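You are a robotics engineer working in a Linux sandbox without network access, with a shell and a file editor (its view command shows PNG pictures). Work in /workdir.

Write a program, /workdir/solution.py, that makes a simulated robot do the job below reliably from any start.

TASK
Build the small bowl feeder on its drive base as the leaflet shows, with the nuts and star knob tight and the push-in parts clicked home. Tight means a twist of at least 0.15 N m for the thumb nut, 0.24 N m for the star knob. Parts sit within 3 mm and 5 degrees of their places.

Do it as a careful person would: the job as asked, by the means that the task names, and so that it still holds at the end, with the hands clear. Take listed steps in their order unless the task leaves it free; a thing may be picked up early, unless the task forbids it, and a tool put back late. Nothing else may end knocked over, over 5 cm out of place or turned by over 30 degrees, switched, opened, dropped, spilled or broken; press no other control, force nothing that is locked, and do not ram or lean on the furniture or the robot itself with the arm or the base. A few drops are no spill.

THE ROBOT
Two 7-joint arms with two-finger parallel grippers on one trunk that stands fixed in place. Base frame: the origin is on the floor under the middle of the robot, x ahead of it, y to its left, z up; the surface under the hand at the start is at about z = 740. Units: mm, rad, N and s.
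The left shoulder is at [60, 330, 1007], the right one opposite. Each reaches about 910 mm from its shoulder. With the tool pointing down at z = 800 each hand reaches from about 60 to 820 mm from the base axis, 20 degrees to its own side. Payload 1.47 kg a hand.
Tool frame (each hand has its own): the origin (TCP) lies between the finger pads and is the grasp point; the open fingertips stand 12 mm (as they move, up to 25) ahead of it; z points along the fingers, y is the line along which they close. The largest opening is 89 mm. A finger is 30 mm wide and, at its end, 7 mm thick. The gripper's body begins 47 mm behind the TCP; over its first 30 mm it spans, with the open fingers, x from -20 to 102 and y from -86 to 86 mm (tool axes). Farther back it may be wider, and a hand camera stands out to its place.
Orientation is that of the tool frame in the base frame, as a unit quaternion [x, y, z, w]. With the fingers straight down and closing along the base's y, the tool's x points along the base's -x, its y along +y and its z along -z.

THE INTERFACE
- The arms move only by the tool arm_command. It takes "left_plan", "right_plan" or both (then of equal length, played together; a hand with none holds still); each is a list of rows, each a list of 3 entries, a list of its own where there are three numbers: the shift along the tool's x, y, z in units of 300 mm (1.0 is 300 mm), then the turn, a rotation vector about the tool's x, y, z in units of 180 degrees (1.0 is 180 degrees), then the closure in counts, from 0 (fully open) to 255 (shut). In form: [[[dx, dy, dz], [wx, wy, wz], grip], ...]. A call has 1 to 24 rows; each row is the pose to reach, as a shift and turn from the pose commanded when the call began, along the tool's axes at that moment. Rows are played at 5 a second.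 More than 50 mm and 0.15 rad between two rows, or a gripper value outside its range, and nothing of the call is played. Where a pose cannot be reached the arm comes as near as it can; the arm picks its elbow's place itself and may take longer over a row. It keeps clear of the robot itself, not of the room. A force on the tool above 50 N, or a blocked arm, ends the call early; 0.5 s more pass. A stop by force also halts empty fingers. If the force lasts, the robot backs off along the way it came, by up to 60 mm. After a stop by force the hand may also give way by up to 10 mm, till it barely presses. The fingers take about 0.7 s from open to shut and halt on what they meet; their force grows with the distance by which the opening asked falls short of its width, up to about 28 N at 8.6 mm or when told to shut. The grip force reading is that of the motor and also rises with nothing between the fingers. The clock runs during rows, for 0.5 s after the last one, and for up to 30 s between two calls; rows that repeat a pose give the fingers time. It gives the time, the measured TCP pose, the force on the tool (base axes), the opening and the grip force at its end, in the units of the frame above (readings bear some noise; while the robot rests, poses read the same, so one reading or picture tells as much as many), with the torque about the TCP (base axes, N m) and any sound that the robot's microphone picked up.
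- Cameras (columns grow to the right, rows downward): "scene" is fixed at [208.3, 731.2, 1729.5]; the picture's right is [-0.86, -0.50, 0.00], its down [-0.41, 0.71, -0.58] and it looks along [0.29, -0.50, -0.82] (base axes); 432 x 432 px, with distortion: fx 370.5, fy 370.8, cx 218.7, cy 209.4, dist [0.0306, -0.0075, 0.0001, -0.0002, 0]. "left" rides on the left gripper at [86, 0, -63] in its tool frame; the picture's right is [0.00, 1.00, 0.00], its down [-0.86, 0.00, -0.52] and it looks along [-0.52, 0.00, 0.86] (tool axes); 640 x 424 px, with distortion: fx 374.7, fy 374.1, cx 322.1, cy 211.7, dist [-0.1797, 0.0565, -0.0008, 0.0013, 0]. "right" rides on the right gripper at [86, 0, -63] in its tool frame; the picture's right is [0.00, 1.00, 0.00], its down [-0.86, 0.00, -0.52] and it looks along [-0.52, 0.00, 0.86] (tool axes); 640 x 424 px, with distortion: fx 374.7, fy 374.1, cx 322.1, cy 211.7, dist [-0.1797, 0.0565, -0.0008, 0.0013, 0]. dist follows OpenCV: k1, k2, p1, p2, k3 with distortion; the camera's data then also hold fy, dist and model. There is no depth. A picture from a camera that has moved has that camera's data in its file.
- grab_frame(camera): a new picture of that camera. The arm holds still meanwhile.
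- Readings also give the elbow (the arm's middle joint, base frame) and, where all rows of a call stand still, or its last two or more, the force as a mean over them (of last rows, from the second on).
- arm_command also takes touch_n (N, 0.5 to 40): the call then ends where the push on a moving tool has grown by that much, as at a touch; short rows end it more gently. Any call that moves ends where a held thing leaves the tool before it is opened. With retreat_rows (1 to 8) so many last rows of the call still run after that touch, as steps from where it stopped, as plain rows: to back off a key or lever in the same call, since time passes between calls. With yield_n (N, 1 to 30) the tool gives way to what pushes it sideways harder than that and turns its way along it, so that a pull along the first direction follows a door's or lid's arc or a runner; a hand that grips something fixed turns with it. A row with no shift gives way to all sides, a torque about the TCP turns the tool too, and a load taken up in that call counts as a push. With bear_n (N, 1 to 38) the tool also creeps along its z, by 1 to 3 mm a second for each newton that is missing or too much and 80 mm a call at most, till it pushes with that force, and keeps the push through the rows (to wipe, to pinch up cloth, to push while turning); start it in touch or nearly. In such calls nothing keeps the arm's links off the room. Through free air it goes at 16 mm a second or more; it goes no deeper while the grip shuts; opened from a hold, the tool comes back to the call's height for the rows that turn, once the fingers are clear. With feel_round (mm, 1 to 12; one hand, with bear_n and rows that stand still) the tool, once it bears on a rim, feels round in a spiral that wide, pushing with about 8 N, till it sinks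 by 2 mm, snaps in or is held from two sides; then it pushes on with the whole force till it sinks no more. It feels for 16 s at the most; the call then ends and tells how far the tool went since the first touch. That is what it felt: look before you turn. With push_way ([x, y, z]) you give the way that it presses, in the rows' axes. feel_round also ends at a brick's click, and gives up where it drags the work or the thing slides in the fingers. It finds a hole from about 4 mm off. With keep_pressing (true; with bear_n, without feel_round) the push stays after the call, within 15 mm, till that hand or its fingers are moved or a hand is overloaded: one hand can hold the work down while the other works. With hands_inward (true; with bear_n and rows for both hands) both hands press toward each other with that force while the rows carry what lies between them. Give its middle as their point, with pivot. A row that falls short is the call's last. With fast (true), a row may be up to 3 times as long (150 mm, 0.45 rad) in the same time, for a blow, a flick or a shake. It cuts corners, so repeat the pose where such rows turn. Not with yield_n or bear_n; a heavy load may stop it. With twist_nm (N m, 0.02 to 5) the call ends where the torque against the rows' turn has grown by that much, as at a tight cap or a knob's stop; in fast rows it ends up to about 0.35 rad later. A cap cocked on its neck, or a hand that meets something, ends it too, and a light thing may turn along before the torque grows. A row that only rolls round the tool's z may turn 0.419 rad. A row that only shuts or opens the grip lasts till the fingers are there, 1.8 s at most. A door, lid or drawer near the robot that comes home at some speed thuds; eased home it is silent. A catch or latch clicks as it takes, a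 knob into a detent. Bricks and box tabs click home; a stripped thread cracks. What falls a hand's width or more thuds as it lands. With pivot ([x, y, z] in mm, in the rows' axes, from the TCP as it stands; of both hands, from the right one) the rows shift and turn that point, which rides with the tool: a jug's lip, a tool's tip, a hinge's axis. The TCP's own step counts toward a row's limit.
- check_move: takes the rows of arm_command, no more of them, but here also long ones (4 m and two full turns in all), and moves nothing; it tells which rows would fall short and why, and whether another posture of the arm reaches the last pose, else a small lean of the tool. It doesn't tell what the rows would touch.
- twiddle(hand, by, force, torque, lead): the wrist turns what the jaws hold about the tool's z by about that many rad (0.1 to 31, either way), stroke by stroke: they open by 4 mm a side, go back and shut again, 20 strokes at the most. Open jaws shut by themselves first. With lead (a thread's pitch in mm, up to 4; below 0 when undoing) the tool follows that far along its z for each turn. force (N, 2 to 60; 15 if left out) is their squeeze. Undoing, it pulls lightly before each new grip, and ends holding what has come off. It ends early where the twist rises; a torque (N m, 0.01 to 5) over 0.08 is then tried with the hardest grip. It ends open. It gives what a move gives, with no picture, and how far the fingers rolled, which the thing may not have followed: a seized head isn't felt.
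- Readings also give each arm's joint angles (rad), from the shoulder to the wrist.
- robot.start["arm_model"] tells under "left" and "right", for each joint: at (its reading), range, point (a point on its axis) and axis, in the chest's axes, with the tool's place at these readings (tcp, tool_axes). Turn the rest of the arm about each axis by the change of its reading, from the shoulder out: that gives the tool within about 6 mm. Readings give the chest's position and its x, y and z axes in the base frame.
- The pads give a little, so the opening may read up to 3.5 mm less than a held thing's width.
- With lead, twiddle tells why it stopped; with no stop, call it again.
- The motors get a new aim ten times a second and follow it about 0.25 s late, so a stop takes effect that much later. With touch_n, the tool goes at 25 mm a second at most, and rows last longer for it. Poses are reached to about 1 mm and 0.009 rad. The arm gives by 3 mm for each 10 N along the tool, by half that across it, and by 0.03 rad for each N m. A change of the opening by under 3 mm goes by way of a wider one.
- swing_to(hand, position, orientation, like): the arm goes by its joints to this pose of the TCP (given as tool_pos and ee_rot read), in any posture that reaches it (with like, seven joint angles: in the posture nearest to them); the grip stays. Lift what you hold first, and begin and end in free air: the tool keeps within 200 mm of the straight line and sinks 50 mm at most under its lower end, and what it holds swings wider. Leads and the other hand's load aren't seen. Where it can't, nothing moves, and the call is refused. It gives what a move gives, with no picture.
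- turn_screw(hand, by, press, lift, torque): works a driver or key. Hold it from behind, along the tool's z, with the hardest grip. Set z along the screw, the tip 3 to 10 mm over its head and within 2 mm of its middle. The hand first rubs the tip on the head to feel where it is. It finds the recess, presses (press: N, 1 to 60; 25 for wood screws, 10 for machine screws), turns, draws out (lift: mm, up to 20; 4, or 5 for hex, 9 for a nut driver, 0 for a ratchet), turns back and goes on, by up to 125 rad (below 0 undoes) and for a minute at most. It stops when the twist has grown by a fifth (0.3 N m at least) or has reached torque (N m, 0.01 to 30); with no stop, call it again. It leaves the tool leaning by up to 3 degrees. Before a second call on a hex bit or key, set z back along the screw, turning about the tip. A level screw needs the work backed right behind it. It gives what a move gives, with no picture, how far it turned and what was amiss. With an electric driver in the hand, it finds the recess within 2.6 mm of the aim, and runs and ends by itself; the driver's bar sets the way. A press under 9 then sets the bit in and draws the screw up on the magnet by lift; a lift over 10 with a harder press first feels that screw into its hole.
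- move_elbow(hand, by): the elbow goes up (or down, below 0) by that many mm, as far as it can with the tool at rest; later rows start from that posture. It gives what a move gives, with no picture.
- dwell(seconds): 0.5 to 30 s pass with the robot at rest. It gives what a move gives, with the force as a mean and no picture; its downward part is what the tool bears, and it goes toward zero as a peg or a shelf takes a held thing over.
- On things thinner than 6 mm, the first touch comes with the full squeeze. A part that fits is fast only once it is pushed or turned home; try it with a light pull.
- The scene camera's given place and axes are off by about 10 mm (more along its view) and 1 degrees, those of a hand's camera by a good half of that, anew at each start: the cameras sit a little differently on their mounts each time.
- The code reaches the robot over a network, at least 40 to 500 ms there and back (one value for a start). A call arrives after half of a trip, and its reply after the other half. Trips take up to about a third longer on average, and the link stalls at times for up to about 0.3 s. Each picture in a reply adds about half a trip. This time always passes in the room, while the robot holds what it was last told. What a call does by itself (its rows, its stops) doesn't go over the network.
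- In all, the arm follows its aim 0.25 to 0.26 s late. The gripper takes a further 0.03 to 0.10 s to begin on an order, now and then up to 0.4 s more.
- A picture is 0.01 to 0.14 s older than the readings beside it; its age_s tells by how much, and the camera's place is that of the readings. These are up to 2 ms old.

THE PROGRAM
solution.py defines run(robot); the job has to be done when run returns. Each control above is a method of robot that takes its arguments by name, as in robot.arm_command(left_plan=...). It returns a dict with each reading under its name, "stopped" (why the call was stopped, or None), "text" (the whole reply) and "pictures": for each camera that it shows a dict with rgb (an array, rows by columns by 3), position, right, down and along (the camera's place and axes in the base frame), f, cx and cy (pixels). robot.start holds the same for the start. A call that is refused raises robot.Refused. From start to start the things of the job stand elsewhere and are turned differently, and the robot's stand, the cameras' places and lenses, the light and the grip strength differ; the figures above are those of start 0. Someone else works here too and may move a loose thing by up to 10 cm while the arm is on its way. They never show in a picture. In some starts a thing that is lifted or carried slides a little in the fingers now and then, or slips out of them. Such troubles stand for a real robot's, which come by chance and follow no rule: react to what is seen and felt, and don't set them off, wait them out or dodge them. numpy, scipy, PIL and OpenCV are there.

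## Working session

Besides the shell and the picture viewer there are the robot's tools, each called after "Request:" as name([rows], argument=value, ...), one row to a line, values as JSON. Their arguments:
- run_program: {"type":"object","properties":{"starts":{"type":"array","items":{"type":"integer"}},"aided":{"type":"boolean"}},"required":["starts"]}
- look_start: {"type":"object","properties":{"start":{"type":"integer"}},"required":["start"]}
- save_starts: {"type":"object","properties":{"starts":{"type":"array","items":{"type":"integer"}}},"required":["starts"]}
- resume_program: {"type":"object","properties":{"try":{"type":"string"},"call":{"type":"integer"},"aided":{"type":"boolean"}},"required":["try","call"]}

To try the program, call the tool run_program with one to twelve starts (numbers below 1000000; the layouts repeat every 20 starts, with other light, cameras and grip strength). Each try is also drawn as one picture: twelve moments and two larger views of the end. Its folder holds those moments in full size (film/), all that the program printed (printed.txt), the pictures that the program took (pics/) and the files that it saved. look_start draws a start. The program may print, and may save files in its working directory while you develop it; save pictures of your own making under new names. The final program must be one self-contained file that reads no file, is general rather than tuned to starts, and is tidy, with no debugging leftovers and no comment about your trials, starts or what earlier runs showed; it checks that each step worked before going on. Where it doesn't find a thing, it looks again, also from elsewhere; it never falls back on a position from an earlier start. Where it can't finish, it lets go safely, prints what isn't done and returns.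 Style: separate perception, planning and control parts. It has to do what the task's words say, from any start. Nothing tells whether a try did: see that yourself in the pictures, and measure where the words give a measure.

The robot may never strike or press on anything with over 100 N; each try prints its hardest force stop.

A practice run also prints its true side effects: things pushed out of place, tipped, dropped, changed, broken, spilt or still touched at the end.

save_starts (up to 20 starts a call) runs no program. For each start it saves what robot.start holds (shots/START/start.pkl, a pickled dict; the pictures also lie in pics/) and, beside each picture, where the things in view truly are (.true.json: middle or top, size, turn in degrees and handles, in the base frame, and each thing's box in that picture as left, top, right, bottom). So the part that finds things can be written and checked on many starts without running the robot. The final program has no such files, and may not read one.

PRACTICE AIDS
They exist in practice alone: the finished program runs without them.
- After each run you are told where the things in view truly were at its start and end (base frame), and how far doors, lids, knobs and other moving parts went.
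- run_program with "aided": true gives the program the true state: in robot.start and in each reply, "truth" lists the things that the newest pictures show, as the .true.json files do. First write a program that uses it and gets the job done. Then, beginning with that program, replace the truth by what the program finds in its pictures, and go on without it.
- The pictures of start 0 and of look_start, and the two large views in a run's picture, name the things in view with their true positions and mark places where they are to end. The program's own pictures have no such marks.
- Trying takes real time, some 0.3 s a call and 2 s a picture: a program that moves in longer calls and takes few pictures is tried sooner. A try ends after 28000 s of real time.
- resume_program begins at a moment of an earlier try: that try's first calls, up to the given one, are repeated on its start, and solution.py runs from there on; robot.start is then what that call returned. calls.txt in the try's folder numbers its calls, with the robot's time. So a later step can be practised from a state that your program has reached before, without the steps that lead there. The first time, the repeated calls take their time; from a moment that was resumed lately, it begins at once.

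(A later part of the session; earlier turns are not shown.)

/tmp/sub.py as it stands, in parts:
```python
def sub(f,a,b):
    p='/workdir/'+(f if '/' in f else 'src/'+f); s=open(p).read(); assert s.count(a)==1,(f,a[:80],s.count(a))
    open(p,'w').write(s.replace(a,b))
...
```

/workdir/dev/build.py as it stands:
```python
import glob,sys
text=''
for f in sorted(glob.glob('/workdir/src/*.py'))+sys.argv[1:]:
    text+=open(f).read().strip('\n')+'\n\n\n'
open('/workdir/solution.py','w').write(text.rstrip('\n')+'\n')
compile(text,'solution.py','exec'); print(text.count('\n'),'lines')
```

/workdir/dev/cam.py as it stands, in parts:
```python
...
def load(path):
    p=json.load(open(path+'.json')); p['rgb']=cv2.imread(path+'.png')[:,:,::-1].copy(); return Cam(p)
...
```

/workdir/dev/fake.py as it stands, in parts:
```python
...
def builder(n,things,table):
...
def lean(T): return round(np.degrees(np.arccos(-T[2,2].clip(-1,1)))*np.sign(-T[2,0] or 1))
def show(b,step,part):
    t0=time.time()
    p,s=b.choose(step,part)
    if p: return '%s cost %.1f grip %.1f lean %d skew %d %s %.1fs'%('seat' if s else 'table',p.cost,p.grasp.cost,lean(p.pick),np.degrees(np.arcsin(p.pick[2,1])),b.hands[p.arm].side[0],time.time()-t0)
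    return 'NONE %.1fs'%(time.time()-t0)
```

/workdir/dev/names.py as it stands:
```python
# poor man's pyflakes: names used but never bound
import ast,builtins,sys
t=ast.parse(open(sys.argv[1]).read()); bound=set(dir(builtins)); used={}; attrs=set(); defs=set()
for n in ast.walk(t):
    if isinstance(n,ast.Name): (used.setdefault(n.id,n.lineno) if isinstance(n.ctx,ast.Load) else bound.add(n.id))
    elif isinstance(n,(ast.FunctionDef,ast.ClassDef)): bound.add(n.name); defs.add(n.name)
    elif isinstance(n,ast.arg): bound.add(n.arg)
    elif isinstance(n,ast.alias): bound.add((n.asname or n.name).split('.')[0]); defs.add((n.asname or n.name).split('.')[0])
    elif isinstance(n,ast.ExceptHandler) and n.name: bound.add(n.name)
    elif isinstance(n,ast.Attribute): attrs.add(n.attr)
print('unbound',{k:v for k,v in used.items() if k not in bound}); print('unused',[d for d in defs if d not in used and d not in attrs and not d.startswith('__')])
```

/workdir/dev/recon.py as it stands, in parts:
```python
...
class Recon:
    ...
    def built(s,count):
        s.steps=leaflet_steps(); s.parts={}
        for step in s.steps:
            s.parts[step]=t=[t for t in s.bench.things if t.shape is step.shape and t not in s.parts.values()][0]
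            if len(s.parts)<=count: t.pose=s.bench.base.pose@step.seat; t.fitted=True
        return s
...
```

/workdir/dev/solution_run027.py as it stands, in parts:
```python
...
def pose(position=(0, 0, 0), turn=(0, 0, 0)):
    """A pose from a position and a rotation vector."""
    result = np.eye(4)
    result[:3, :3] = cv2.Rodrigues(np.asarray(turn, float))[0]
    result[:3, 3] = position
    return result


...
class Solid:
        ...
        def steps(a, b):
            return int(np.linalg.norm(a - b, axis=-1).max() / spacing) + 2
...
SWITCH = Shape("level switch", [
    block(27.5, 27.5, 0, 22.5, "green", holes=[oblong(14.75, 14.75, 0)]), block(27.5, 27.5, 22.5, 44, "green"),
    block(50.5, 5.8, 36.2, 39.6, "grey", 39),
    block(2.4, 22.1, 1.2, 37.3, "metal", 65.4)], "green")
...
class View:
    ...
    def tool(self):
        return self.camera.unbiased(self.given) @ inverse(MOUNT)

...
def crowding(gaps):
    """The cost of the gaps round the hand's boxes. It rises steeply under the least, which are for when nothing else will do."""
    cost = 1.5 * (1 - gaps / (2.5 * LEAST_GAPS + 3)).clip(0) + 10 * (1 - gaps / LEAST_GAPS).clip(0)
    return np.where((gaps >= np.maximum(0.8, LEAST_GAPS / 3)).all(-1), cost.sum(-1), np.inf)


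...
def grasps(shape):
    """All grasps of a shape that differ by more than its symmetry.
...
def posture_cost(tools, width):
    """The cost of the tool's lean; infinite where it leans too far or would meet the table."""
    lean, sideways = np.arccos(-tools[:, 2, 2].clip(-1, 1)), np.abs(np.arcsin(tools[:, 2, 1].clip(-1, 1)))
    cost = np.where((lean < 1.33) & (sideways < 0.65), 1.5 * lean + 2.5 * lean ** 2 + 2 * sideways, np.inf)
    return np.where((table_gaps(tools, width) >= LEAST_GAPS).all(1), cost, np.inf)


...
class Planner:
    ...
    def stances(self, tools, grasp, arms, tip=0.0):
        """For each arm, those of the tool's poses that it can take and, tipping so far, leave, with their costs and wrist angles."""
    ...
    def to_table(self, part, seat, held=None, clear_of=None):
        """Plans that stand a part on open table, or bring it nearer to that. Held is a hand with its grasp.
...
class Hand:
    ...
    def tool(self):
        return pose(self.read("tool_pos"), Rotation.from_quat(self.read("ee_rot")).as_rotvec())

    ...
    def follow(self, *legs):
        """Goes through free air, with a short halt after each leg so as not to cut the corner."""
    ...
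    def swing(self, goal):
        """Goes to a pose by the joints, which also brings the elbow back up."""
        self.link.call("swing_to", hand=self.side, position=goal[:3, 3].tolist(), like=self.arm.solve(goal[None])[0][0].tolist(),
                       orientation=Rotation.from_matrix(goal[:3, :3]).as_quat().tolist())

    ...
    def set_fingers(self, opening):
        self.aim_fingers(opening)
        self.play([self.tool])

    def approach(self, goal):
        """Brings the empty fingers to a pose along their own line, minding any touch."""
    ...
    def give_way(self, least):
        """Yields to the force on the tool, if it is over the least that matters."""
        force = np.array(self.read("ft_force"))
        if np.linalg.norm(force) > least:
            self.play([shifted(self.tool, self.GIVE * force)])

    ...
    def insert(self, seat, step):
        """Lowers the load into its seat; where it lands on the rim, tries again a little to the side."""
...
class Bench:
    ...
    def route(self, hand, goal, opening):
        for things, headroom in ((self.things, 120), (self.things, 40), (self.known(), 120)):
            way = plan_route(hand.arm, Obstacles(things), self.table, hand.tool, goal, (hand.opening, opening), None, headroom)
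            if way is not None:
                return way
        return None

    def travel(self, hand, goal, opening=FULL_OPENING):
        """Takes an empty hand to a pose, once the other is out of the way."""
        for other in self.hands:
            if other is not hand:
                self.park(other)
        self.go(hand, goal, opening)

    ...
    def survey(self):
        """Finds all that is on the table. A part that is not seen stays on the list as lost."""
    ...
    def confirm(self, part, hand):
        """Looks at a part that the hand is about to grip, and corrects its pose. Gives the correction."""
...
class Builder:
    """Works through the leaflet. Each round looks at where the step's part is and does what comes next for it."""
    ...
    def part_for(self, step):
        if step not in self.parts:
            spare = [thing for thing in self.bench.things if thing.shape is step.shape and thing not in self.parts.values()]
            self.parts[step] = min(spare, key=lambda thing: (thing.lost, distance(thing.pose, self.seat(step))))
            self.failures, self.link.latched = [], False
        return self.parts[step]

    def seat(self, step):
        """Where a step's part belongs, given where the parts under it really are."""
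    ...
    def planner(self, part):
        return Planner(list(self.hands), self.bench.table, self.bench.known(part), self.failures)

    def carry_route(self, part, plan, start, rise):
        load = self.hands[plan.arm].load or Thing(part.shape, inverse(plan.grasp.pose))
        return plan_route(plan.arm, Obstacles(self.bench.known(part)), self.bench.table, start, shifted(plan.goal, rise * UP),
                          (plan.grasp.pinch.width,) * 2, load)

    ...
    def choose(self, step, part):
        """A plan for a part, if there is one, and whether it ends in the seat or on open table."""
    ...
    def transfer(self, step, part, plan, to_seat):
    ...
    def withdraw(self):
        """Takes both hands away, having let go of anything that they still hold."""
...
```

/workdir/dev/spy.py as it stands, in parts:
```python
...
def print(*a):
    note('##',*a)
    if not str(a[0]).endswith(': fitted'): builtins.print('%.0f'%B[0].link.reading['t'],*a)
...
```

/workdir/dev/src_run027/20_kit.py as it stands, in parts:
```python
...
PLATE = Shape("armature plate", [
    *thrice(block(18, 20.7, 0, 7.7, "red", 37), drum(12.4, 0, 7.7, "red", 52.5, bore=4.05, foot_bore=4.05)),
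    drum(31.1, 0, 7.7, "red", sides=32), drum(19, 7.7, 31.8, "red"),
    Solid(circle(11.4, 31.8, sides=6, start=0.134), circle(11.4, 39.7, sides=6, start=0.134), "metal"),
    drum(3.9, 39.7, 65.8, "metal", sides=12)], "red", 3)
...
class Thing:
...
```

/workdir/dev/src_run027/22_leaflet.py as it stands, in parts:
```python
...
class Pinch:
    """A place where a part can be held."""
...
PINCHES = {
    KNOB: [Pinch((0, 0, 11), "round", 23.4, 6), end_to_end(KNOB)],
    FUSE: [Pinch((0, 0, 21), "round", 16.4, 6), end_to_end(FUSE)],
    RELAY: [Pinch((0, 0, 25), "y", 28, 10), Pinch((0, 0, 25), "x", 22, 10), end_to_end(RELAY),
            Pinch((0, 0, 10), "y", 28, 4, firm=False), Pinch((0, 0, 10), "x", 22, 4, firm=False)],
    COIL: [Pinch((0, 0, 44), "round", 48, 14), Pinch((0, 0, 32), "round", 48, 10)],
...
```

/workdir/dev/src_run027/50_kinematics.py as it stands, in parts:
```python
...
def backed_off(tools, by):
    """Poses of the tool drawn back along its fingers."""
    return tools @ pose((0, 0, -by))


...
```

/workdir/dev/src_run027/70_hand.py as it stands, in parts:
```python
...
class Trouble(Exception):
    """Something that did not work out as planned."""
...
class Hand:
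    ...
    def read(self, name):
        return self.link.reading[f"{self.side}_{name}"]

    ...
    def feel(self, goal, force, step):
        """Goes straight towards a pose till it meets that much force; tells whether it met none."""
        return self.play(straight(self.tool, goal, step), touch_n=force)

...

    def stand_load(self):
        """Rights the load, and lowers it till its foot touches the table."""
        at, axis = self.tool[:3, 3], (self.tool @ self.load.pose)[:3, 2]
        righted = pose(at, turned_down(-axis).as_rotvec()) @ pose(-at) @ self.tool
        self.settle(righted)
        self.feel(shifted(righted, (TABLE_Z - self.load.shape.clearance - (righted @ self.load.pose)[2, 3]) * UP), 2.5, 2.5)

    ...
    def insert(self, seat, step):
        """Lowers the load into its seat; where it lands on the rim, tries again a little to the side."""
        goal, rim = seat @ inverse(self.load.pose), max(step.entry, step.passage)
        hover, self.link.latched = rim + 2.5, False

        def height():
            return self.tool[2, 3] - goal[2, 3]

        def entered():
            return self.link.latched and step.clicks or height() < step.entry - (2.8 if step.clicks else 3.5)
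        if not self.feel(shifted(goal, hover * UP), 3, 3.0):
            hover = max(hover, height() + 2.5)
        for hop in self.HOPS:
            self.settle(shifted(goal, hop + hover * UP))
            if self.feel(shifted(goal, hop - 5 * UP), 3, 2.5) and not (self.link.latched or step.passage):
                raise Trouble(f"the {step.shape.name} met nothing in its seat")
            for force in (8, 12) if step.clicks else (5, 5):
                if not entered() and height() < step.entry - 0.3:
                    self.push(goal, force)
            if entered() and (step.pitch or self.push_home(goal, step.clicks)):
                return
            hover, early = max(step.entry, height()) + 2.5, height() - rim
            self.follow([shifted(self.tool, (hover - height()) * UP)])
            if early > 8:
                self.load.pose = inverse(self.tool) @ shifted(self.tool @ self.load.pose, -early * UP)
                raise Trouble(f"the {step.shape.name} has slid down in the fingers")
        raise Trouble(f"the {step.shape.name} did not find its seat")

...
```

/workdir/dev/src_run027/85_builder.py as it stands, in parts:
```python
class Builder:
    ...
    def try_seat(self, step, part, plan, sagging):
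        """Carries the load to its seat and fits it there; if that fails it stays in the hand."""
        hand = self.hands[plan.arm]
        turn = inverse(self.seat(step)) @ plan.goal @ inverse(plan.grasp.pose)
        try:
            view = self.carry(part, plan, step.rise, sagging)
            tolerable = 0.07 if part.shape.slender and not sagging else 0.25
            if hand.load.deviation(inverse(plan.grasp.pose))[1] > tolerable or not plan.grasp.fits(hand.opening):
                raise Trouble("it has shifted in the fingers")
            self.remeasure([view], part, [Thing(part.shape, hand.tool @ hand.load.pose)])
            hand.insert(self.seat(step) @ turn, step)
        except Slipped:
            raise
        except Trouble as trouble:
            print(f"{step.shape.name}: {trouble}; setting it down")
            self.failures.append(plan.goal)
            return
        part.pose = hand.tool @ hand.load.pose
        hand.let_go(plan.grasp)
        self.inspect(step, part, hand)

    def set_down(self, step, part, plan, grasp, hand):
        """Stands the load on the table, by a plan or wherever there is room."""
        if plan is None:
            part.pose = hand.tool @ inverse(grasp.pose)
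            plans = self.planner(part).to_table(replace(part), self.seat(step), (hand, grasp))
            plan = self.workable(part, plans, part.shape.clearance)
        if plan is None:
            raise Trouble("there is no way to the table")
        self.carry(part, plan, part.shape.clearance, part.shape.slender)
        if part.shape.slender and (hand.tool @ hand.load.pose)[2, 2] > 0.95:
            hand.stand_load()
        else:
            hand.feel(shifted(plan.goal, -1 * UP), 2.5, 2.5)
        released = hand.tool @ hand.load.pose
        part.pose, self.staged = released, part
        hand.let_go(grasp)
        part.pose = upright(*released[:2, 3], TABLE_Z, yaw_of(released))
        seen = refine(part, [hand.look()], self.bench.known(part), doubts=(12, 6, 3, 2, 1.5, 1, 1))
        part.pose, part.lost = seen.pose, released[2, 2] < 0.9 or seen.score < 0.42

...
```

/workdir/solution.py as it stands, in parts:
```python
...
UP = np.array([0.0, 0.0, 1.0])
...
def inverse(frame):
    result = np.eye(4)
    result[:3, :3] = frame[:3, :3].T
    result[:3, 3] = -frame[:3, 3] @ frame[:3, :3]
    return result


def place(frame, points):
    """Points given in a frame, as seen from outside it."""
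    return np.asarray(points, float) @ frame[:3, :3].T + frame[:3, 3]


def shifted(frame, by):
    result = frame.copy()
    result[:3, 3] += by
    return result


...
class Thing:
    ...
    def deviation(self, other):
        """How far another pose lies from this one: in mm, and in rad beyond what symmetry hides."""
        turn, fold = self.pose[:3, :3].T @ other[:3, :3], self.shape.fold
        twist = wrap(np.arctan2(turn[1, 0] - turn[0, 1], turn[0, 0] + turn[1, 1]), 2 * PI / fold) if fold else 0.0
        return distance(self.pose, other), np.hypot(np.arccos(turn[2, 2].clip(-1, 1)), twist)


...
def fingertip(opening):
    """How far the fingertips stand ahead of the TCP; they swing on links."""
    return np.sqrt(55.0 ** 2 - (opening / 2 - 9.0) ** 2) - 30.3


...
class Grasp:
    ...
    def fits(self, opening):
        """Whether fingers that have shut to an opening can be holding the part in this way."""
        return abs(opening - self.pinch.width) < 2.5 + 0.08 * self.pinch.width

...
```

```bash
cd /workdir && export OMP_NUM_THREADS=1; sed -n 1,38p src/22_leaflet.py; sed -n 12,80p dev/drops.py; cat > /tmp/p90.py <<'E'
import sys; sys.path.insert(0,'/workdir/dev')
from recon import *
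from fake import *
r=Recon('027_start90').built(19)
res=pickle.load(open('/tmp/r90.pkl','rb'))
part=r.parts[r.steps[-1]]; part.pose=res[(120,121,122)]
b=builder(90,r.bench.things,r.bench.table); step=b.steps[-1]; b.parts[step]=part
old=list(PINCHES[SWITCH])
for extra in ([],[Pinch((0,0,10),"y",27.5,4,firm=False)],[Pinch((7,0,10),"y",27.5,4,firm=False)],[Pinch((65.4,0,19),"y",22.1,8,firm=False)]):
    PINCHES[SWITCH][:]=old+extra; grasps.cache_clear()
    print(extra,show(b,step,part),flush=True)
E
time python /tmp/p90.py
```

```text
@dataclass(frozen=True)
class Pinch:
    """A place where a part can be held."""
    point: tuple            # comes to lie between the pads
    axis: str               # the line along which they close: "x", "y", "z", or "round" for any level one
    width: float
    depth: float            # how far the fingertips should reach past the point
    floor: float = -np.inf  # the height in the part below which the fingers may not go
    firm: bool = True       # whether the hold is good enough for fitting the part, not just for fetching it


def end_to_end(shape):
    """A pinch for fetching a part that lies on its side."""
    return Pinch((0, 0, shape.height / 2), "z", shape.height, 4, firm=False)


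PINCHES = {
    KNOB: [Pinch((0, 0, 11), "round", 23.4, 6), end_to_end(KNOB)],
    FUSE: [Pinch((0, 0, 21), "round", 16.4, 6), end_to_end(FUSE)],
    RELAY: [Pinch((0, 0, 25), "y", 28, 10), Pinch((0, 0, 25), "x", 22, 10), end_to_end(RELAY),
            Pinch((0, 0, 10), "y", 28, 4, firm=False), Pinch((0, 0, 10), "x", 22, 4, firm=False)],
    COIL: [Pinch((0, 0, 44), "round", 48, 14), Pinch((0, 0, 32), "round", 48, 10)],
    SPRING: [Pinch((7.1, 0, 69), axis, 21.7, 11) for axis in "yx"],
    PLATE: [Pinch((0, 0, 23), "round", 37.6, 11)],
    NUT: [Pinch((0, 0, 10), "round", 21.4, 5), end_to_end(NUT)],
    BOWL: [Pinch((78, 0, 36), "x", 5, 13, floor=22.5)],
    CONE: [Pinch((0, 0, 5), "round", 52, 3.3)],
    STAR: [Pinch((0, 0, 22), "y", 36, 7)],
    PILLAR: [Pinch((0, 0, z), "round", 16, 14) for z in (150, 125)] + [Pinch((0, 0, 65), "round", 16, 7, firm=False)],
    RAIL: [*[Pinch((x, 7.1, 6), "y", 37.9, 4) for x in (0, 35, -35)], Pinch((0, 13, 8.2), "z", 16.4, 6),
           Pinch((0, 7.9, 11), "y", 36.2, 5, firm=False), Pinch((0, -6, 13), "x", 20.3, 3, firm=False)],
    SENSOR: [Pinch((0, 0, 22), "y", 12, 9), Pinch((0, 0, 22), "x", 16, 9), end_to_end(SENSOR),
             Pinch((0, 0, 8), "y", 12, 4, firm=False), Pinch((0, 0, 8), "x", 16, 4, firm=False)],
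    POST: [Pinch((0, 0, z), "y", 14, 14) for z in (164, 135)] + [Pinch((0, 0, 65), "y", 14, 7, firm=False)],
    SWITCH: [Pinch((0, 0, 30), "y", 27.5, 12), Pinch((0, 0, 16), "x", 27.5, 8), Pinch((0, 0, 22), "z", 44, 8),
             *[Pinch((0, y, 24), "x", 27.5, 4, firm=False) for y in (8, -8)]],
}

    R=Rotation.align_vectors([-UP],[T[:3,:3]@d])[0].as_matrix()@T[:3,:3]
    P=np.eye(4); P[:3,:3]=R; P[:3,3]=np.r_[place(T,c)[:2],TABLE_Z+((shape.corners-c)@d).max()]-R@c
    return P
def chain(b,step,part):
    b.staged=None; b.failures=[]; b.beyond_grip=part; out=[]; old={t:t.pose for t in b.bench.things}; done=[]
    def transfer(step,q,p,s):
        out.append('%s%s %.0f/%.1f l%d'%('' if q is part else q.shape.name+':','seat' if s else 'tab',p.cost,p.grasp.cost,lean(p.pick)))
        if s: return done.append(1)
        q.pose=rest(q.shape,p.goal@inverse(p.grasp.pose)); b.staged=q
        out[-1]+=' ->t%d'%np.degrees(np.arccos(q.pose[2,2].clip(-1,1)))
    b.transfer=transfer
    for n in range(8):
        try: b.fetch(step,part)
        except Stuck: out.append('NONE'); break
        if done: break
    for t in old: t.pose=old[t]
    return bool(done),out
def state(name):
    meta=pickle.load(open('/workdir/runs/%s/meta.pkl'%name,'rb'))
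    return from_run(name,[k for k,m in enumerate(meta) if len(m['things'])>18][0]+1)
def f(name):
    b=state(name); rng=np.random.default_rng(int(name.split('start')[1])+SEED); res=[]
    for ks,step in enumerate(b.steps):
        part=b.part_for(step); home=part.pose.copy(); seat=b.seat(step)
        tree=cKDTree(np.vstack([place(t.pose,t.shape.skin)[:,:2] for t in b.bench.known(part)]))
        for k in range(TRIES):
            for _ in range(200):
                a=rng.uniform(0,2*PI); u=rng.uniform()**2; T=np.eye(4); T[:3,:3]=Rotation.random(rng=rng).as_matrix()
                if part.shape in (BOWL,PLATE) or rng.uniform()<.15: T=upright(yaw=rng.uniform(0,7))
                if part.shape is BOWL: T=upright(yaw=rng.uniform(0,7))
                T[:3,3]=home[:3,3]*(1-u)+seat[:3,3]*u+rng.uniform(0,130)*np.array([np.cos(a),np.sin(a),0])
                part.pose=rest(part.shape,T); pts=place(part.pose,part.shape.skin)[:,:2]
                gap=tree.query(pts)[0].min()
                if gap>2.5 and (pts>b.bench.table[0]+5).all() and (pts<b.bench.table[1]-5).all(): break
            else: continue
            P=part.pose.copy(); d=min(np.hypot(*(part.middle-a.shoulder)[:2]) for a in b.hands); t0=time.time()
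            if ONLY and part.shape.name not in ONLY: continue
            ok,out=chain(b,step,part); res.append((name,ks,P,ok,out,gap,d))
            if not ok: print('%s %-14s %s tilt %d d %d gap %d: %s %.0fs'%(name,part.shape.name,P[:2,3].round(),np.degrees(np.arccos(P[2,2].clip(-1,1))),d,gap,out,time.time()-t0),flush=True)
        part.pose=seat; part.fitted=True
    return res
ONLY=os.environ.get('ONLY') and os.environ['ONLY'].split(',')
if __name__=='__main__':
    TRIES=int(sys.argv[1]); SEED=int(sys.argv[2])
    cv2.setNumThreads(1)
    names={}
    for d in sorted(glob.glob('/workdir/runs/02[02]_*')): names[int(d.split('start')[1])%20]=os.path.basename(d)
    with Pool(2) as p: res=sum(p.map(f,sys.argv[3:] or list(names.values()),1),[])
    pickle.dump(res,open('drops%d.pkl'%SEED,'wb'))
    print(len(res),'cases, failed',sum(not r[3] for r in res),'chain lengths',np.bincount([len(r[4]) for r in res if r[3]]))
[] NONE 6.6s
[Pinch(point=(0, 0, 10), axis='y', width=27.5, depth=4, floor=-inf, firm=False)] NONE 7.3s
[Pinch(point=(7, 0, 10), axis='y', width=27.5, depth=4, floor=-inf, firm=False)] table cost 48.4 grip 14.1 lean -41 skew 21 l 8.1s
[Pinch(point=(65.4, 0, 19), axis='y', width=22.1, depth=8, floor=-inf, firm=False)] NONE 7.6s
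real	0m30.410s
user	0m29.579s
sys	0m0.242s
```

```bash
cd /workdir && export OMP_NUM_THREADS=1; cat > /tmp/p90b.py <<'E'
import sys; sys.path.insert(0,'/workdir/dev')
from recon import *
from fake import *
r=Recon('027_start90').built(19)
res=pickle.load(open('/tmp/r90.pkl','rb'))
part=r.parts[r.steps[-1]]; part.pose=res[(120,121,122)]
print(part.pose.round(2))
b=builder(90,r.bench.things,r.bench.table); step=b.steps[-1]; b.parts[step]=part
old=list(PINCHES[SWITCH])
for ps in (old,[Pinch((65.4,0,19),"y",22.1,8,firm=False)],[Pinch((58,0,19),"z",38,4,firm=False)],[Pinch((39,0,38),"y",5.8,4,firm=False)]):
    PINCHES[SWITCH][:]=ps; grasps.cache_clear()
    pl=b.planner(part); n=0; c=Counter()
    for g in grasps(SWITCH):
        t=(part.pose@g.pose)[None]
        if not np.isfinite(posture_cost(t,g.pinch.width)[0]): c['posture']+=1; continue
        if not g.possible: c['self']+=1; continue
        gaps=np.min([pl.obstacles.gaps(backed_off(t[0],by),g.opening) for by in (0,35,g.standoff)],0)
        if not np.isfinite(crowding(gaps)): c['crowd']+=1; continue
        st=pl.stances(t,g,pl.arms)
        c['ok' if any(st.values()) else 'arm']+=1
    plans=list(itertools.islice(pl.to_table(part,b.seat(step)),25))
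    print(c,len(plans),[(round(p.cost),lean(p.pick),b.carry_route(part,p,p.pick,14) is not None,b.bench.route(b.hands[p.arm],backed_off(p.pick,p.grasp.standoff),p.grasp.opening) is not None) for p in plans[::5]])
E
time python /tmp/p90b.py; sed -n 1,101p src/50_kinematics.py
```

```text
[[  0.57  -0.69   0.45 658.08]
 [  0.29  -0.34  -0.89 234.44]
 [  0.77   0.64   0.01 759.8 ]
 [  0.     0.     0.     1.  ]]
Counter({'posture': 11182, 'self': 626, 'crowd': 203, 'ok': 1}) 10 [(47, -14, False, True), (47, -14, False, True)]
Counter({'posture': 2434, 'crowd': 248, 'self': 90}) 0 []
Counter({'posture': 1228, 'crowd': 576, 'self': 23, 'arm': 12, 'ok': 9}) 25 [(30, -20, True, True), (31, -20, True, True), (31, -20, True, True), (31, -20, True, True), (31, -20, True, True)]
Counter({'posture': 1641, 'self': 169, 'crowd': 37, 'ok': 1}) 9 [(61, -75, True, True), (66, -75, True, True)]
# ======================================================================================
# Planning
# ======================================================================================

def pointing_down(position, yaw, lean=0.0):
    """The tool pointing down. At yaw 0 its camera looks ahead; lean tips the fingers that way."""
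    return upright(*position, yaw) @ pose(turn=(0, PI - lean, 0))


def tool_yaw(tools):
    return np.arctan2(-tools[..., 0, 1], tools[..., 1, 1])


def backed_off(tools, by):
    """Poses of the tool drawn back along its fingers."""
    return tools @ pose((0, 0, -by))


class Arm:
    """The kinematics of one arm, in the posture with the elbow up. Most methods take a stack of poses."""
    REST = np.array([0.0, 0.0, 0.0, 1.8, 0.0, 1.34, 0.0])
    MOVING = [0, 1, 3, 4, 5, 6]
    STRAIGHTEST = 0.62      # the elbow's angle, a little short of full stretch
    CROSSING = 225.0        # how far it may work on the side of the other arm, which waits there
    HOVER_TIP = 0.1

    def __init__(self, model, chest):
        self.at = np.array(model["at"])
        self.limits = np.array(model["range"])
        self.points = place(chest, model["point"])
        self.axes = np.array(model["axis"]) @ chest[:3, :3].T
        self.tool = np.eye(4)
        self.tool[:3] = np.c_[np.transpose(model["tool_axes"]), model["tcp"]]
        self.tool = chest @ self.tool
        self.shoulder = self.points[1]
        self.sense, self.side = np.sign(self.axes[0, 2]), np.sign(self.shoulder[1])
        self.crosses = np.cross(np.eye(3), self.axes[:, None])
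        self.wrist = place(inverse(self.tool), self.points[5])
        self.span = np.linalg.norm(self.forward(self.STRAIGHTEST * np.eye(7)[3:4])[1][0, 5] - self.shoulder)
        self.waiting = pointing_down([330, 430 * self.side, 1100], 0.75 * PI * self.side)

    def forward(self, joints):
        """The tool's poses, and a point on each joint's axis with that axis."""
        turns, shifts, points, axes = np.tile(np.eye(3), (len(joints), 1, 1)), np.zeros((len(joints), 3)), [], []
        for point, axis, cross, angles in zip(self.points, self.axes, self.crosses, (joints - self.at).T[..., None, None]):
            points.append(turns @ point + shifts)
            axes.append(turns @ axis)
            turns = turns @ (np.eye(3) + np.sin(angles) * cross + (1 - np.cos(angles)) * (cross @ cross))
            shifts = points[-1] - turns @ point
        return poses_of(turns, shifts) @ self.tool, np.stack(points, 1), np.stack(axes, 1)

    def polar(self, tools):
        """Bearing and distance from the shoulder, and the wrist's roll (0 with the camera outward)."""
        dx, dy = (tools[..., :2, 3] - self.shoulder[:2]).T
        bearing = np.arctan2(dy, dx)
        return bearing, np.hypot(dx, dy), wrap(tool_yaw(tools) - bearing - PI)

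    def overreach(self, tools):
        """By how much poses would take the wrist too far from the shoulder."""
        x, y, z = np.einsum("ni,nij->jn", self.shoulder - tools[:, :3, 3], tools[:, :3, :3])
        return np.hypot(np.hypot(x, y) - np.hypot(*self.wrist[:2]), z - self.wrist[2]) - self.span

    def within_span(self, tools):
        """A quick test that rules out most of the poses that the arm cannot take."""
        return self.overreach(tools) < 2

    def tipped(self, tools, most):
        """Poses with the fingers tipped away from the shoulder as far as the arm's reach asks for, up to an angle."""
        axes = unit(np.cross(tools[:, :3, 2], tools[:, :3, 3] - self.shoulder))
        turns = Rotation.from_rotvec(axes * ((self.overreach(tools) + 1) / 220).clip(0, most)[:, None])
        return poses_of(turns.as_matrix() @ tools[:, :3, :3], tools[:, :3, 3])

    def hover(self, tool, by):
        """The pose from which the empty fingers come to another, or to which they leave it."""
        return self.tipped(backed_off(tool, by)[None], self.HOVER_TIP)[0]

    def solve(self, tools):
        """The joint angles for poses of the tool, and which of those poses the arm can take."""
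        bearing, _, roll = self.polar(tools)
        joints = np.tile(self.REST, (len(tools), 1))
        joints[:, 0], joints[:, 6] = self.sense * bearing, -self.sense * roll
        for _ in range(22):
            now, points, axes = self.forward(joints)
            turn = Rotation.from_matrix(tools[:, :3, :3] @ now[:, :3, :3].mT).as_rotvec()
            error = np.c_[(tools[:, :3, 3] - now[:, :3, 3]) / 300, turn]
            if np.abs(error).max() < 1e-3:
                break
            slope = np.dstack([np.cross(axes, now[:, None, :3, 3] - points) / 300, axes])[:, self.MOVING]
            step = np.linalg.solve(slope @ slope.mT + 1e-3 * np.eye(6), slope @ error[..., None])[..., 0]
            joints[:, self.MOVING] += step * 0.5 / np.abs(step).max(1, keepdims=True).clip(0.5)
            joints[:, 3] = joints[:, 3].clip(self.STRAIGHTEST)
        margin = np.minimum(joints - self.limits[:, 0], self.limits[:, 1] - joints)
        ends = np.stack([tools[:, :3, 3], points[:, 5], points[:, 6]], 1)
        clear = ((ends[..., 1] * self.side > -self.CROSSING) & (ends[..., 0] > 130)
                 & (np.linalg.norm(ends[..., :2] - self.shoulder[:2], axis=2) > 150)).all(1)
        return joints, (np.abs(error).max(1) < 2e-3) & (margin.min(1) > 0.05) & (margin[:, 6] > 0.25) & (joints[:, 5] > 0.3) & clear

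    @staticmethod
    def strain(joints):
        """How awkward postures are: near full stretch, or with the wrist near the end of its travel."""
        return 5 * (0.85 - joints[:, 3]).clip(0) + 3 * (np.abs(joints[:, 6]) - 2.2).clip(0) + 0.3 * np.abs(joints[:, 4])
real	0m16.370s
user	0m16.187s
sys	0m0.127s
```

```bash
cd /workdir && export OMP_NUM_THREADS=1; cat > /tmp/e.py <<'E'
exec(open('/workdir/dev/sub.py').read())
sub('22_leaflet.py','''             *[Pinch((0, y, 24), "x", 27.5, 4, firm=False) for y in (8, -8)]],''','''             *[Pinch((0, y, 24), "x", 27.5, 4, firm=False) for y in (8, -8)], Pinch((62, 0, 20.4), "z", 38.4, 8, firm=False)],''')
sub('70_hand.py','''    def stand_load(self):''','''    def assume_slid(self, by=None):
        """Takes the load to hang lower by so much, or else by its very top."""
        load = self.tool @ self.load.pose
        if by is None:
            by = place(load, self.load.shape.corners)[:, 2].max() - place(self.tool, fingertip(self.opening) * UP)[2]
        self.load.pose = inverse(self.tool) @ shifted(load, -max(by, 0.0) * UP)

    def stand_load(self):''')
sub('70_hand.py','''                self.load.pose = inverse(self.tool) @ shifted(self.tool @ self.load.pose, -early * UP)
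''','''                self.assume_slid(early)
''')
sub('85_builder.py','''            tolerable = 0.07 if part.shape.slender and not sagging else 0.25
            if hand.load.deviation(inverse(plan.grasp.pose))[1] > tolerable or not plan.grasp.fits(hand.opening):
''','''            if not plan.grasp.fits(hand.opening):
                hand.assume_slid()
                raise Trouble("it has slid off its pinch")
            tolerable = 0.07 if part.shape.slender and not sagging else 0.25
            if hand.load.deviation(inverse(plan.grasp.pose))[1] > tolerable:
''')
sub('85_builder.py','''            hand.feel(shifted(plan.goal, -1 * UP), 2.5, 2.5)
''','''            doubt = 1 if grasp.fits(hand.opening) else part.shape.height
            hand.feel(shifted(plan.goal, -doubt * UP), 2.5, 2.5)
''')
E
python /tmp/e.py && python dev/build.py && python dev/names.py solution.py; sed -i 's/^for extra in .*/for extra in ([],):/' /tmp/p90.py; python /tmp/p90.py; grep -h "shifted in the fingers" runs/02[0-7]_*/printed.txt | sort | uniq -c; cd dev; time ONLY="level switch" python drops.py 3 77 | cut -c1-220
```

```text
2342 lines
unbound {}
unused ['run']
[] table cost 32.7 grip 5.2 lean -20 skew 0 l 9.6s
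      1 armature plate: it has shifted in the fingers; setting it down
      1 level switch: it has shifted in the fingers; setting it down
      5 spring pack: it has shifted in the fingers; setting it down
      1 thumb nut: it has shifted in the fingers; setting it down
60 cases, failed 0 chain lengths [ 0 13 36 11]
real	2m41.163s
user	5m6.832s
sys	0m0.667s
```

```bash
cd /workdir && export OMP_NUM_THREADS=1; sed -n 74,78p src/20_kit.py; sed -n 40,56p src/22_leaflet.py; cat > dev/t_slid.py <<'E'
def run(robot):
    b = Builder(robot)
    for hand in b.hands.values():
        hand.swing(hand.arm.waiting)
    b.bench.survey()
    step = replace([s for s in b.steps if s.shape is PLATE][0], rests_on=())
    part = b.part_for(step)
    plan, to_seat = b.choose(step, part)
    hand = b.hands[plan.arm]
    def pick_up(part, plan):
        b.bench.travel(hand, backed_off(plan.pick, plan.grasp.standoff), plan.grasp.opening)
        goal = b.bench.confirm(part, hand) @ plan.pick
        hand.approach(shifted(goal, 42 * UP))
        hand.set_fingers(0)
        hand.load = Thing(PLATE, inverse(plan.grasp.pose))
    b.pick_up = pick_up
    old = b.link.call
    def call(control, **k):
        r = old(control, **k)
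        print(control, k.get("touch_n"), hand.tool[:3, 3].round(), hand.opening, hand.read("ft_force"), str(r["stopped"])[:50], r.get("heard"))
        return r
    b.link.call = call
    b.transfer(step, part, plan, to_seat)
    print(part.pose[:3, 3].round(), part.lost)
    b.link.call = old
    b.withdraw()
E
python dev/build.py dev/t_slid.py
```

```text
PLATE = Shape("armature plate", [
    *thrice(block(18, 20.7, 0, 7.7, "red", 37), drum(12.4, 0, 7.7, "red", 52.5, bore=4.05, foot_bore=4.05)),
    drum(31.1, 0, 7.7, "red", sides=32), drum(19, 7.7, 31.8, "red"),
    Solid(circle(11.4, 31.8, sides=6, start=0.134), circle(11.4, 39.7, sides=6, start=0.134), "metal"),
    drum(3.9, 39.7, 65.8, "metal", sides=12)], "red", 3)
@dataclass(eq=False)
class Step:
    """The fitting of one part."""
    shape: Shape
    seat: np.ndarray        # its place, in the frame of the drive base
    entry: float            # how far above that place it stays if it lands on the rim
    rests_on: tuple = ()    # the steps whose parts give it its place, if not the base
    clicks: bool = False
    pitch: float = 0.0      # of its thread, if it is screwed on
    torque: float = 0.0     # N m, a little over what counts as tight
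    secures: tuple = ()     # the steps whose parts it holds down once it is tight
    passage: float = 0.0    # the height of a stud that it has to pass before it enters

    @property
    def rise(self):
        """How high over its place the part is brought."""
        return max(self.entry, self.passage) + self.shape.clearance
2370 lines
```

Request:
run_program(starts=[83])

```text
start 83: the program crashed; ended at 176 s after 64 calls; force stops 0; side effects: none; picture: runs/028_start83/film.png
truly, at the start (base frame, mm): magnet coil middle [585.0, 310.0, 768.0], turned -98.0 degrees; leaf spring pack middle [457.0, 327.0, 788.0], turned -87.0 degrees; leaf spring pack middle [359.0, 262.0, 788.0], turned -79.0 degrees; leaf spring pack middle [684.0, 159.0, 788.0], turned -18.0 degrees; armature plate middle [342.0, 473.0, 773.0], turned 58.0 degrees; feeder bowl middle [538.0, 492.0, 767.0], turned 73.0 degrees; centre cone middle [727.0, -308.0, 746.0], turned 52.0 degrees; feed rail middle [419.0, -440.0, 748.0], turned -4.0 degrees; square post middle [615.0, -270.0, 834.0], turned -90.0 degrees; level switch middle [333.0, 137.0, 762.0], turned -26.0 degrees; thumb nut middle [531.0, -331.0, 747.0], turned 49.0 degrees; thumb nut middle [461.0, -83.0, 747.0], turned 96.0 degrees; thumb nut middle [374.0, -41.0, 747.0], turned 37.0 degrees; star knob middle [405.0, -194.0, 755.0], turned -177.0 degrees; rail pillar middle [615.0, -150.0, 833.0], turned -90.0 degrees; rail pillar middle [615.0, -210.0, 833.0], turned -90.0 degrees
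truly, at the end (base frame, mm): magnet coil middle [585.0, 310.0, 768.0], turned -98.0 degrees; leaf spring pack middle [453.0, 314.0, 757.0], turned -74.0 degrees; leaf spring pack middle [354.0, 265.0, 789.0], turned -85.0 degrees; leaf spring pack middle [684.0, 159.0, 788.0], turned -18.0 degrees; armature plate middle [436.0, 258.0, 787.0], turned -53.0 degrees; feeder bowl middle [538.0, 492.0, 767.0], turned 73.0 degrees; centre cone middle [727.0, -308.0, 746.0], turned 52.0 degrees; feed rail middle [419.0, -440.0, 748.0], turned -4.0 degrees; square post middle [615.0, -270.0, 834.0], turned -90.0 degrees; level switch middle [333.0, 137.0, 762.0], turned -26.0 degrees; thumb nut middle [531.0, -331.0, 747.0], turned 49.0 degrees; thumb nut middle [461.0, -83.0, 747.0], turned 96.0 degrees; thumb nut middle [374.0, -41.0, 747.0], turned 37.0 degrees; star knob middle [405.0, -194.0, 755.0], turned -177.0 degrees; rail pillar middle [615.0, -150.0, 833.0], turned -90.0 degrees; rail pillar middle [615.0, -210.0, 833.0], turned -90.0 degrees
arm_command None [379. 362. 883.] 47.2 [-0.2, -0.7, 0.1] None None
arm_command None [350. 470. 854.] 47.2 [-0.2, -1.1, 0.5] None None
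dwell None [351. 470. 855.] 47.2 [0.2, 0.5, 0.0] None None
arm_command None [353. 471. 855.] 47.2 [0.1, -0.5, 0.0] None None
arm_command 5 [353. 471. 817.] 47.2 [-0.5, 0.5, -0.5] None None
arm_command None [352. 471. 818.] 47.2 [0.0, 0.4, 0.4] None None
arm_command None [353. 471. 818.] 47.2 [-0.5, -0.4, -0.1] None None
arm_command None [352. 471. 817.] 47.2 [-0.9, 0.1, 0.4] None None
arm_command None [352. 471. 817.] 7.7 [-0.1, 1.2, -0.5] None None
arm_command None [531. 156. 931.] 0.1 [-0.3, -0.4, 0.8] stopped in row 22 (left hand): the held thing left None
Traceback (most recent call last):
  File "solution.py", line 2365, in run
    b.transfer(step, part, plan, to_seat)
    ~~~~~~~~~~^^^^^^^^^^^^^^^^^^^^^^^^^^^
  File "solution.py", line 2181, in transfer
    self.try_seat(step, part, plan, sagging)
    ~~~~~~~~~~~~~^^^^^^^^^^^^^^^^^^^^^^^^^^^
  File "solution.py", line 2225, in try_seat
    view = self.carry(part, plan, step.rise, sagging)
  File "solution.py", line 2215, in carry
    hand.follow(way[:1], way[1:], [shifted(plan.goal, rise * UP)])
    ~~~~~~~~~~~^^^^^^^^^^^^^^^^^^^^^^^^^^^^^^^^^^^^^^^^^^^^^^^^^^^
  File "solution.py", line 1684, in follow
    through = self.play(way)
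  File "solution.py", line 1673, in play
    raise Slipped(f"the {self.load.shape.name} slipped out of the fingers")
<run_path>.Slipped: the armature plate slipped out of the fingers
```

```bash
cd /workdir && python - <<'E'
s=open('dev/t_slid.py').read()
s=s.replace('''    b.pick_up = pick_up
''','''        hand.assume_slid(42)
        way = b.carry_route(part, plan, hand.tool, step.rise)
        hand.follow(way[:1], way[1:], [shifted(plan.goal, step.rise * UP)])
        hand.load = Thing(PLATE, inverse(plan.grasp.pose))
    b.pick_up = pick_up
''').replace('''    b.transfer(step, part, plan, to_seat)
''','''    try:
        b.transfer(step, part, plan, to_seat)
    except Trouble as t:
        print("TROUBLE", t)
''')
open('dev/t_slid.py','w').write(s)
E
python dev/build.py dev/t_slid.py
```

```text
2377 lines
```

Request:
run_program(starts=[83])

```text
start 83: the program ran to its end; ended at 209 s after 77 calls; force stops 0; side effects: none; picture: runs/029_start83/film.png
truly, at the start (base frame, mm): magnet coil middle [585.0, 310.0, 768.0], turned -98.0 degrees; leaf spring pack middle [457.0, 327.0, 788.0], turned -87.0 degrees; leaf spring pack middle [359.0, 262.0, 788.0], turned -79.0 degrees; leaf spring pack middle [684.0, 159.0, 788.0], turned -18.0 degrees; armature plate middle [342.0, 473.0, 773.0], turned 58.0 degrees; feeder bowl middle [538.0, 492.0, 767.0], turned 73.0 degrees; centre cone middle [727.0, -308.0, 746.0], turned 52.0 degrees; feed rail middle [419.0, -440.0, 748.0], turned -4.0 degrees; square post middle [615.0, -270.0, 834.0], turned -90.0 degrees; level switch middle [333.0, 137.0, 762.0], turned -26.0 degrees; thumb nut middle [531.0, -331.0, 747.0], turned 49.0 degrees; thumb nut middle [461.0, -83.0,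 747.0], turned 96.0 degrees; thumb nut middle [374.0, -41.0, 747.0], turned 37.0 degrees; star knob middle [405.0, -194.0, 755.0], turned -177.0 degrees; rail pillar middle [615.0, -150.0, 833.0], turned -90.0 degrees; rail pillar middle [615.0, -210.0, 833.0], turned -90.0 degrees
truly, at the end (base frame, mm): magnet coil middle [585.0, 310.0, 768.0], turned -98.0 degrees; leaf spring pack middle [457.0, 327.0, 788.0], turned -87.0 degrees; leaf spring pack middle [359.0, 262.0, 788.0], turned -79.0 degrees; leaf spring pack middle [684.0, 159.0, 788.0], turned -18.0 degrees; armature plate middle [358.0, 618.0, 773.0], turned 36.0 degrees; feeder bowl middle [538.0, 492.0, 767.0], turned 73.0 degrees; centre cone middle [727.0, -308.0, 746.0], turned 52.0 degrees; feed rail middle [419.0, -440.0, 748.0], turned -4.0 degrees; square post middle [615.0, -270.0, 834.0], turned -90.0 degrees; level switch middle [333.0, 137.0, 762.0], turned -26.0 degrees; thumb nut middle [531.0, -331.0, 747.0], turned 49.0 degrees; thumb nut middle [461.0, -83.0, 747.0], turned 96.0 degrees; thumb nut middle [374.0, -41.0, 747.0], turned 37.0 degrees; star knob middle [405.0, -194.0, 755.0], turned -177.0 degrees; rail pillar middle [615.0, -150.0, 833.0], turned -90.0 degrees; rail pillar middle [615.0, -210.0, 833.0], turned -90.0 degrees
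arm_command None [380. 362. 882.] 47.1 [0.4, 0.0, -0.5] None None
arm_command None [351. 470. 856.] 47.1 [-0.3, -0.3, -0.5] None None
dwell None [351. 470. 856.] 47.1 [-0.4, -0.3, -0.2] None None
arm_command 5 [352. 472. 817.] 47.1 [-0.3, -1.0, 1.0] None None
arm_command None [353. 471. 818.] 47.1 [0.4, -0.4, -0.1] None None
arm_command None [352. 471. 818.] 47.1 [0.4, 0.2, 0.0] None None
arm_command None [353. 471. 818.] 47.1 [-0.2, -0.1, 1.2] None None
arm_command None [353. 471. 818.] 7.5 [-0.3, -0.5, 0.7] None None
arm_command None [529. 155. 932.] 7.5 [0.6, 1.1, -1.9] None None
arm_command None [530. 154. 932.] 7.5 [-1.8, 1.6, 9.8] None None
arm_command None [530. 155. 931.] 7.5 [-4.4, 1.4, 13.8] None None
dwell None [530. 155. 930.] 7.5 [-3.9, 1.7, 12.9] None None
armature plate: it has slid off its pinch; setting it down
arm_command None [364. 503. 836.] 7.5 [-0.1, -0.5, -6.0] None None
arm_command None [365. 612. 845.] 7.5 [-1.1, -0.1, -6.2] None None
dwell None [365. 612. 845.] 7.5 [-0.9, -0.4, -5.7] None None
arm_command 2.5 [366. 612. 816.] 7.5 [-0.1, 0.1, -5.7] stopped in row 14 (left hand): the force on the to None
arm_command None [366. 612. 816.] 46.9 [-0.4, 0.7, 0.9] None None
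arm_command None [366. 612. 865.] 46.9 [0.2, 0.8, -0.4] None None
dwell None [366. 612. 865.] 46.9 [0.9, -0.8, 0.7] None None
[366. 612. 740.] False
```

```bash
cd /workdir && python dev/build.py && python dev/names.py solution.py && diff dev/solution_run027.py solution.py; cp solution.py dev/solution_run030.py; rm -rf dev/src_run030; cp -r src dev/src_run030; grep -n -i "open(\|pickle\|truth\|imwrite\|TROUBLE\"" solution.py
```

```text
2342 lines
unbound {}
unused ['run']
387c387
<              *[Pinch((0, y, 24), "x", 27.5, 4, firm=False) for y in (8, -8)]],
---
>              *[Pinch((0, y, 24), "x", 27.5, 4, firm=False) for y in (8, -8)], Pinch((62, 0, 20.4), "z", 38.4, 8, firm=False)],
1742a1743,1749
>     def assume_slid(self, by=None):
>         """Takes the load to hang lower by so much, or else by its very top."""
>         load = self.tool @ self.load.pose
>         if by is None:
>             by = place(load, self.load.shape.corners)[:, 2].max() - place(self.tool, fingertip(self.opening) * UP)[2]
>         self.load.pose = inverse(self.tool) @ shifted(load, -max(by, 0.0) * UP)
> 
1796c1803
<                 self.load.pose = inverse(self.tool) @ shifted(self.tool @ self.load.pose, -early * UP)
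---
>                 self.assume_slid(early)
2218a2226,2228
>             if not plan.grasp.fits(hand.opening):
>                 hand.assume_slid()
>                 raise Trouble("it has slid off its pinch")
2220c2230
<             if hand.load.deviation(inverse(plan.grasp.pose))[1] > tolerable or not plan.grasp.fits(hand.opening):
---
>             if hand.load.deviation(inverse(plan.grasp.pose))[1] > tolerable:
2246c2256,2257
<             hand.feel(shifted(plan.goal, -1 * UP), 2.5, 2.5)
---
>             doubt = 1 if grasp.fits(hand.opening) else part.shape.height
>             hand.feel(shifted(plan.goal, -doubt * UP), 2.5, 2.5)
```

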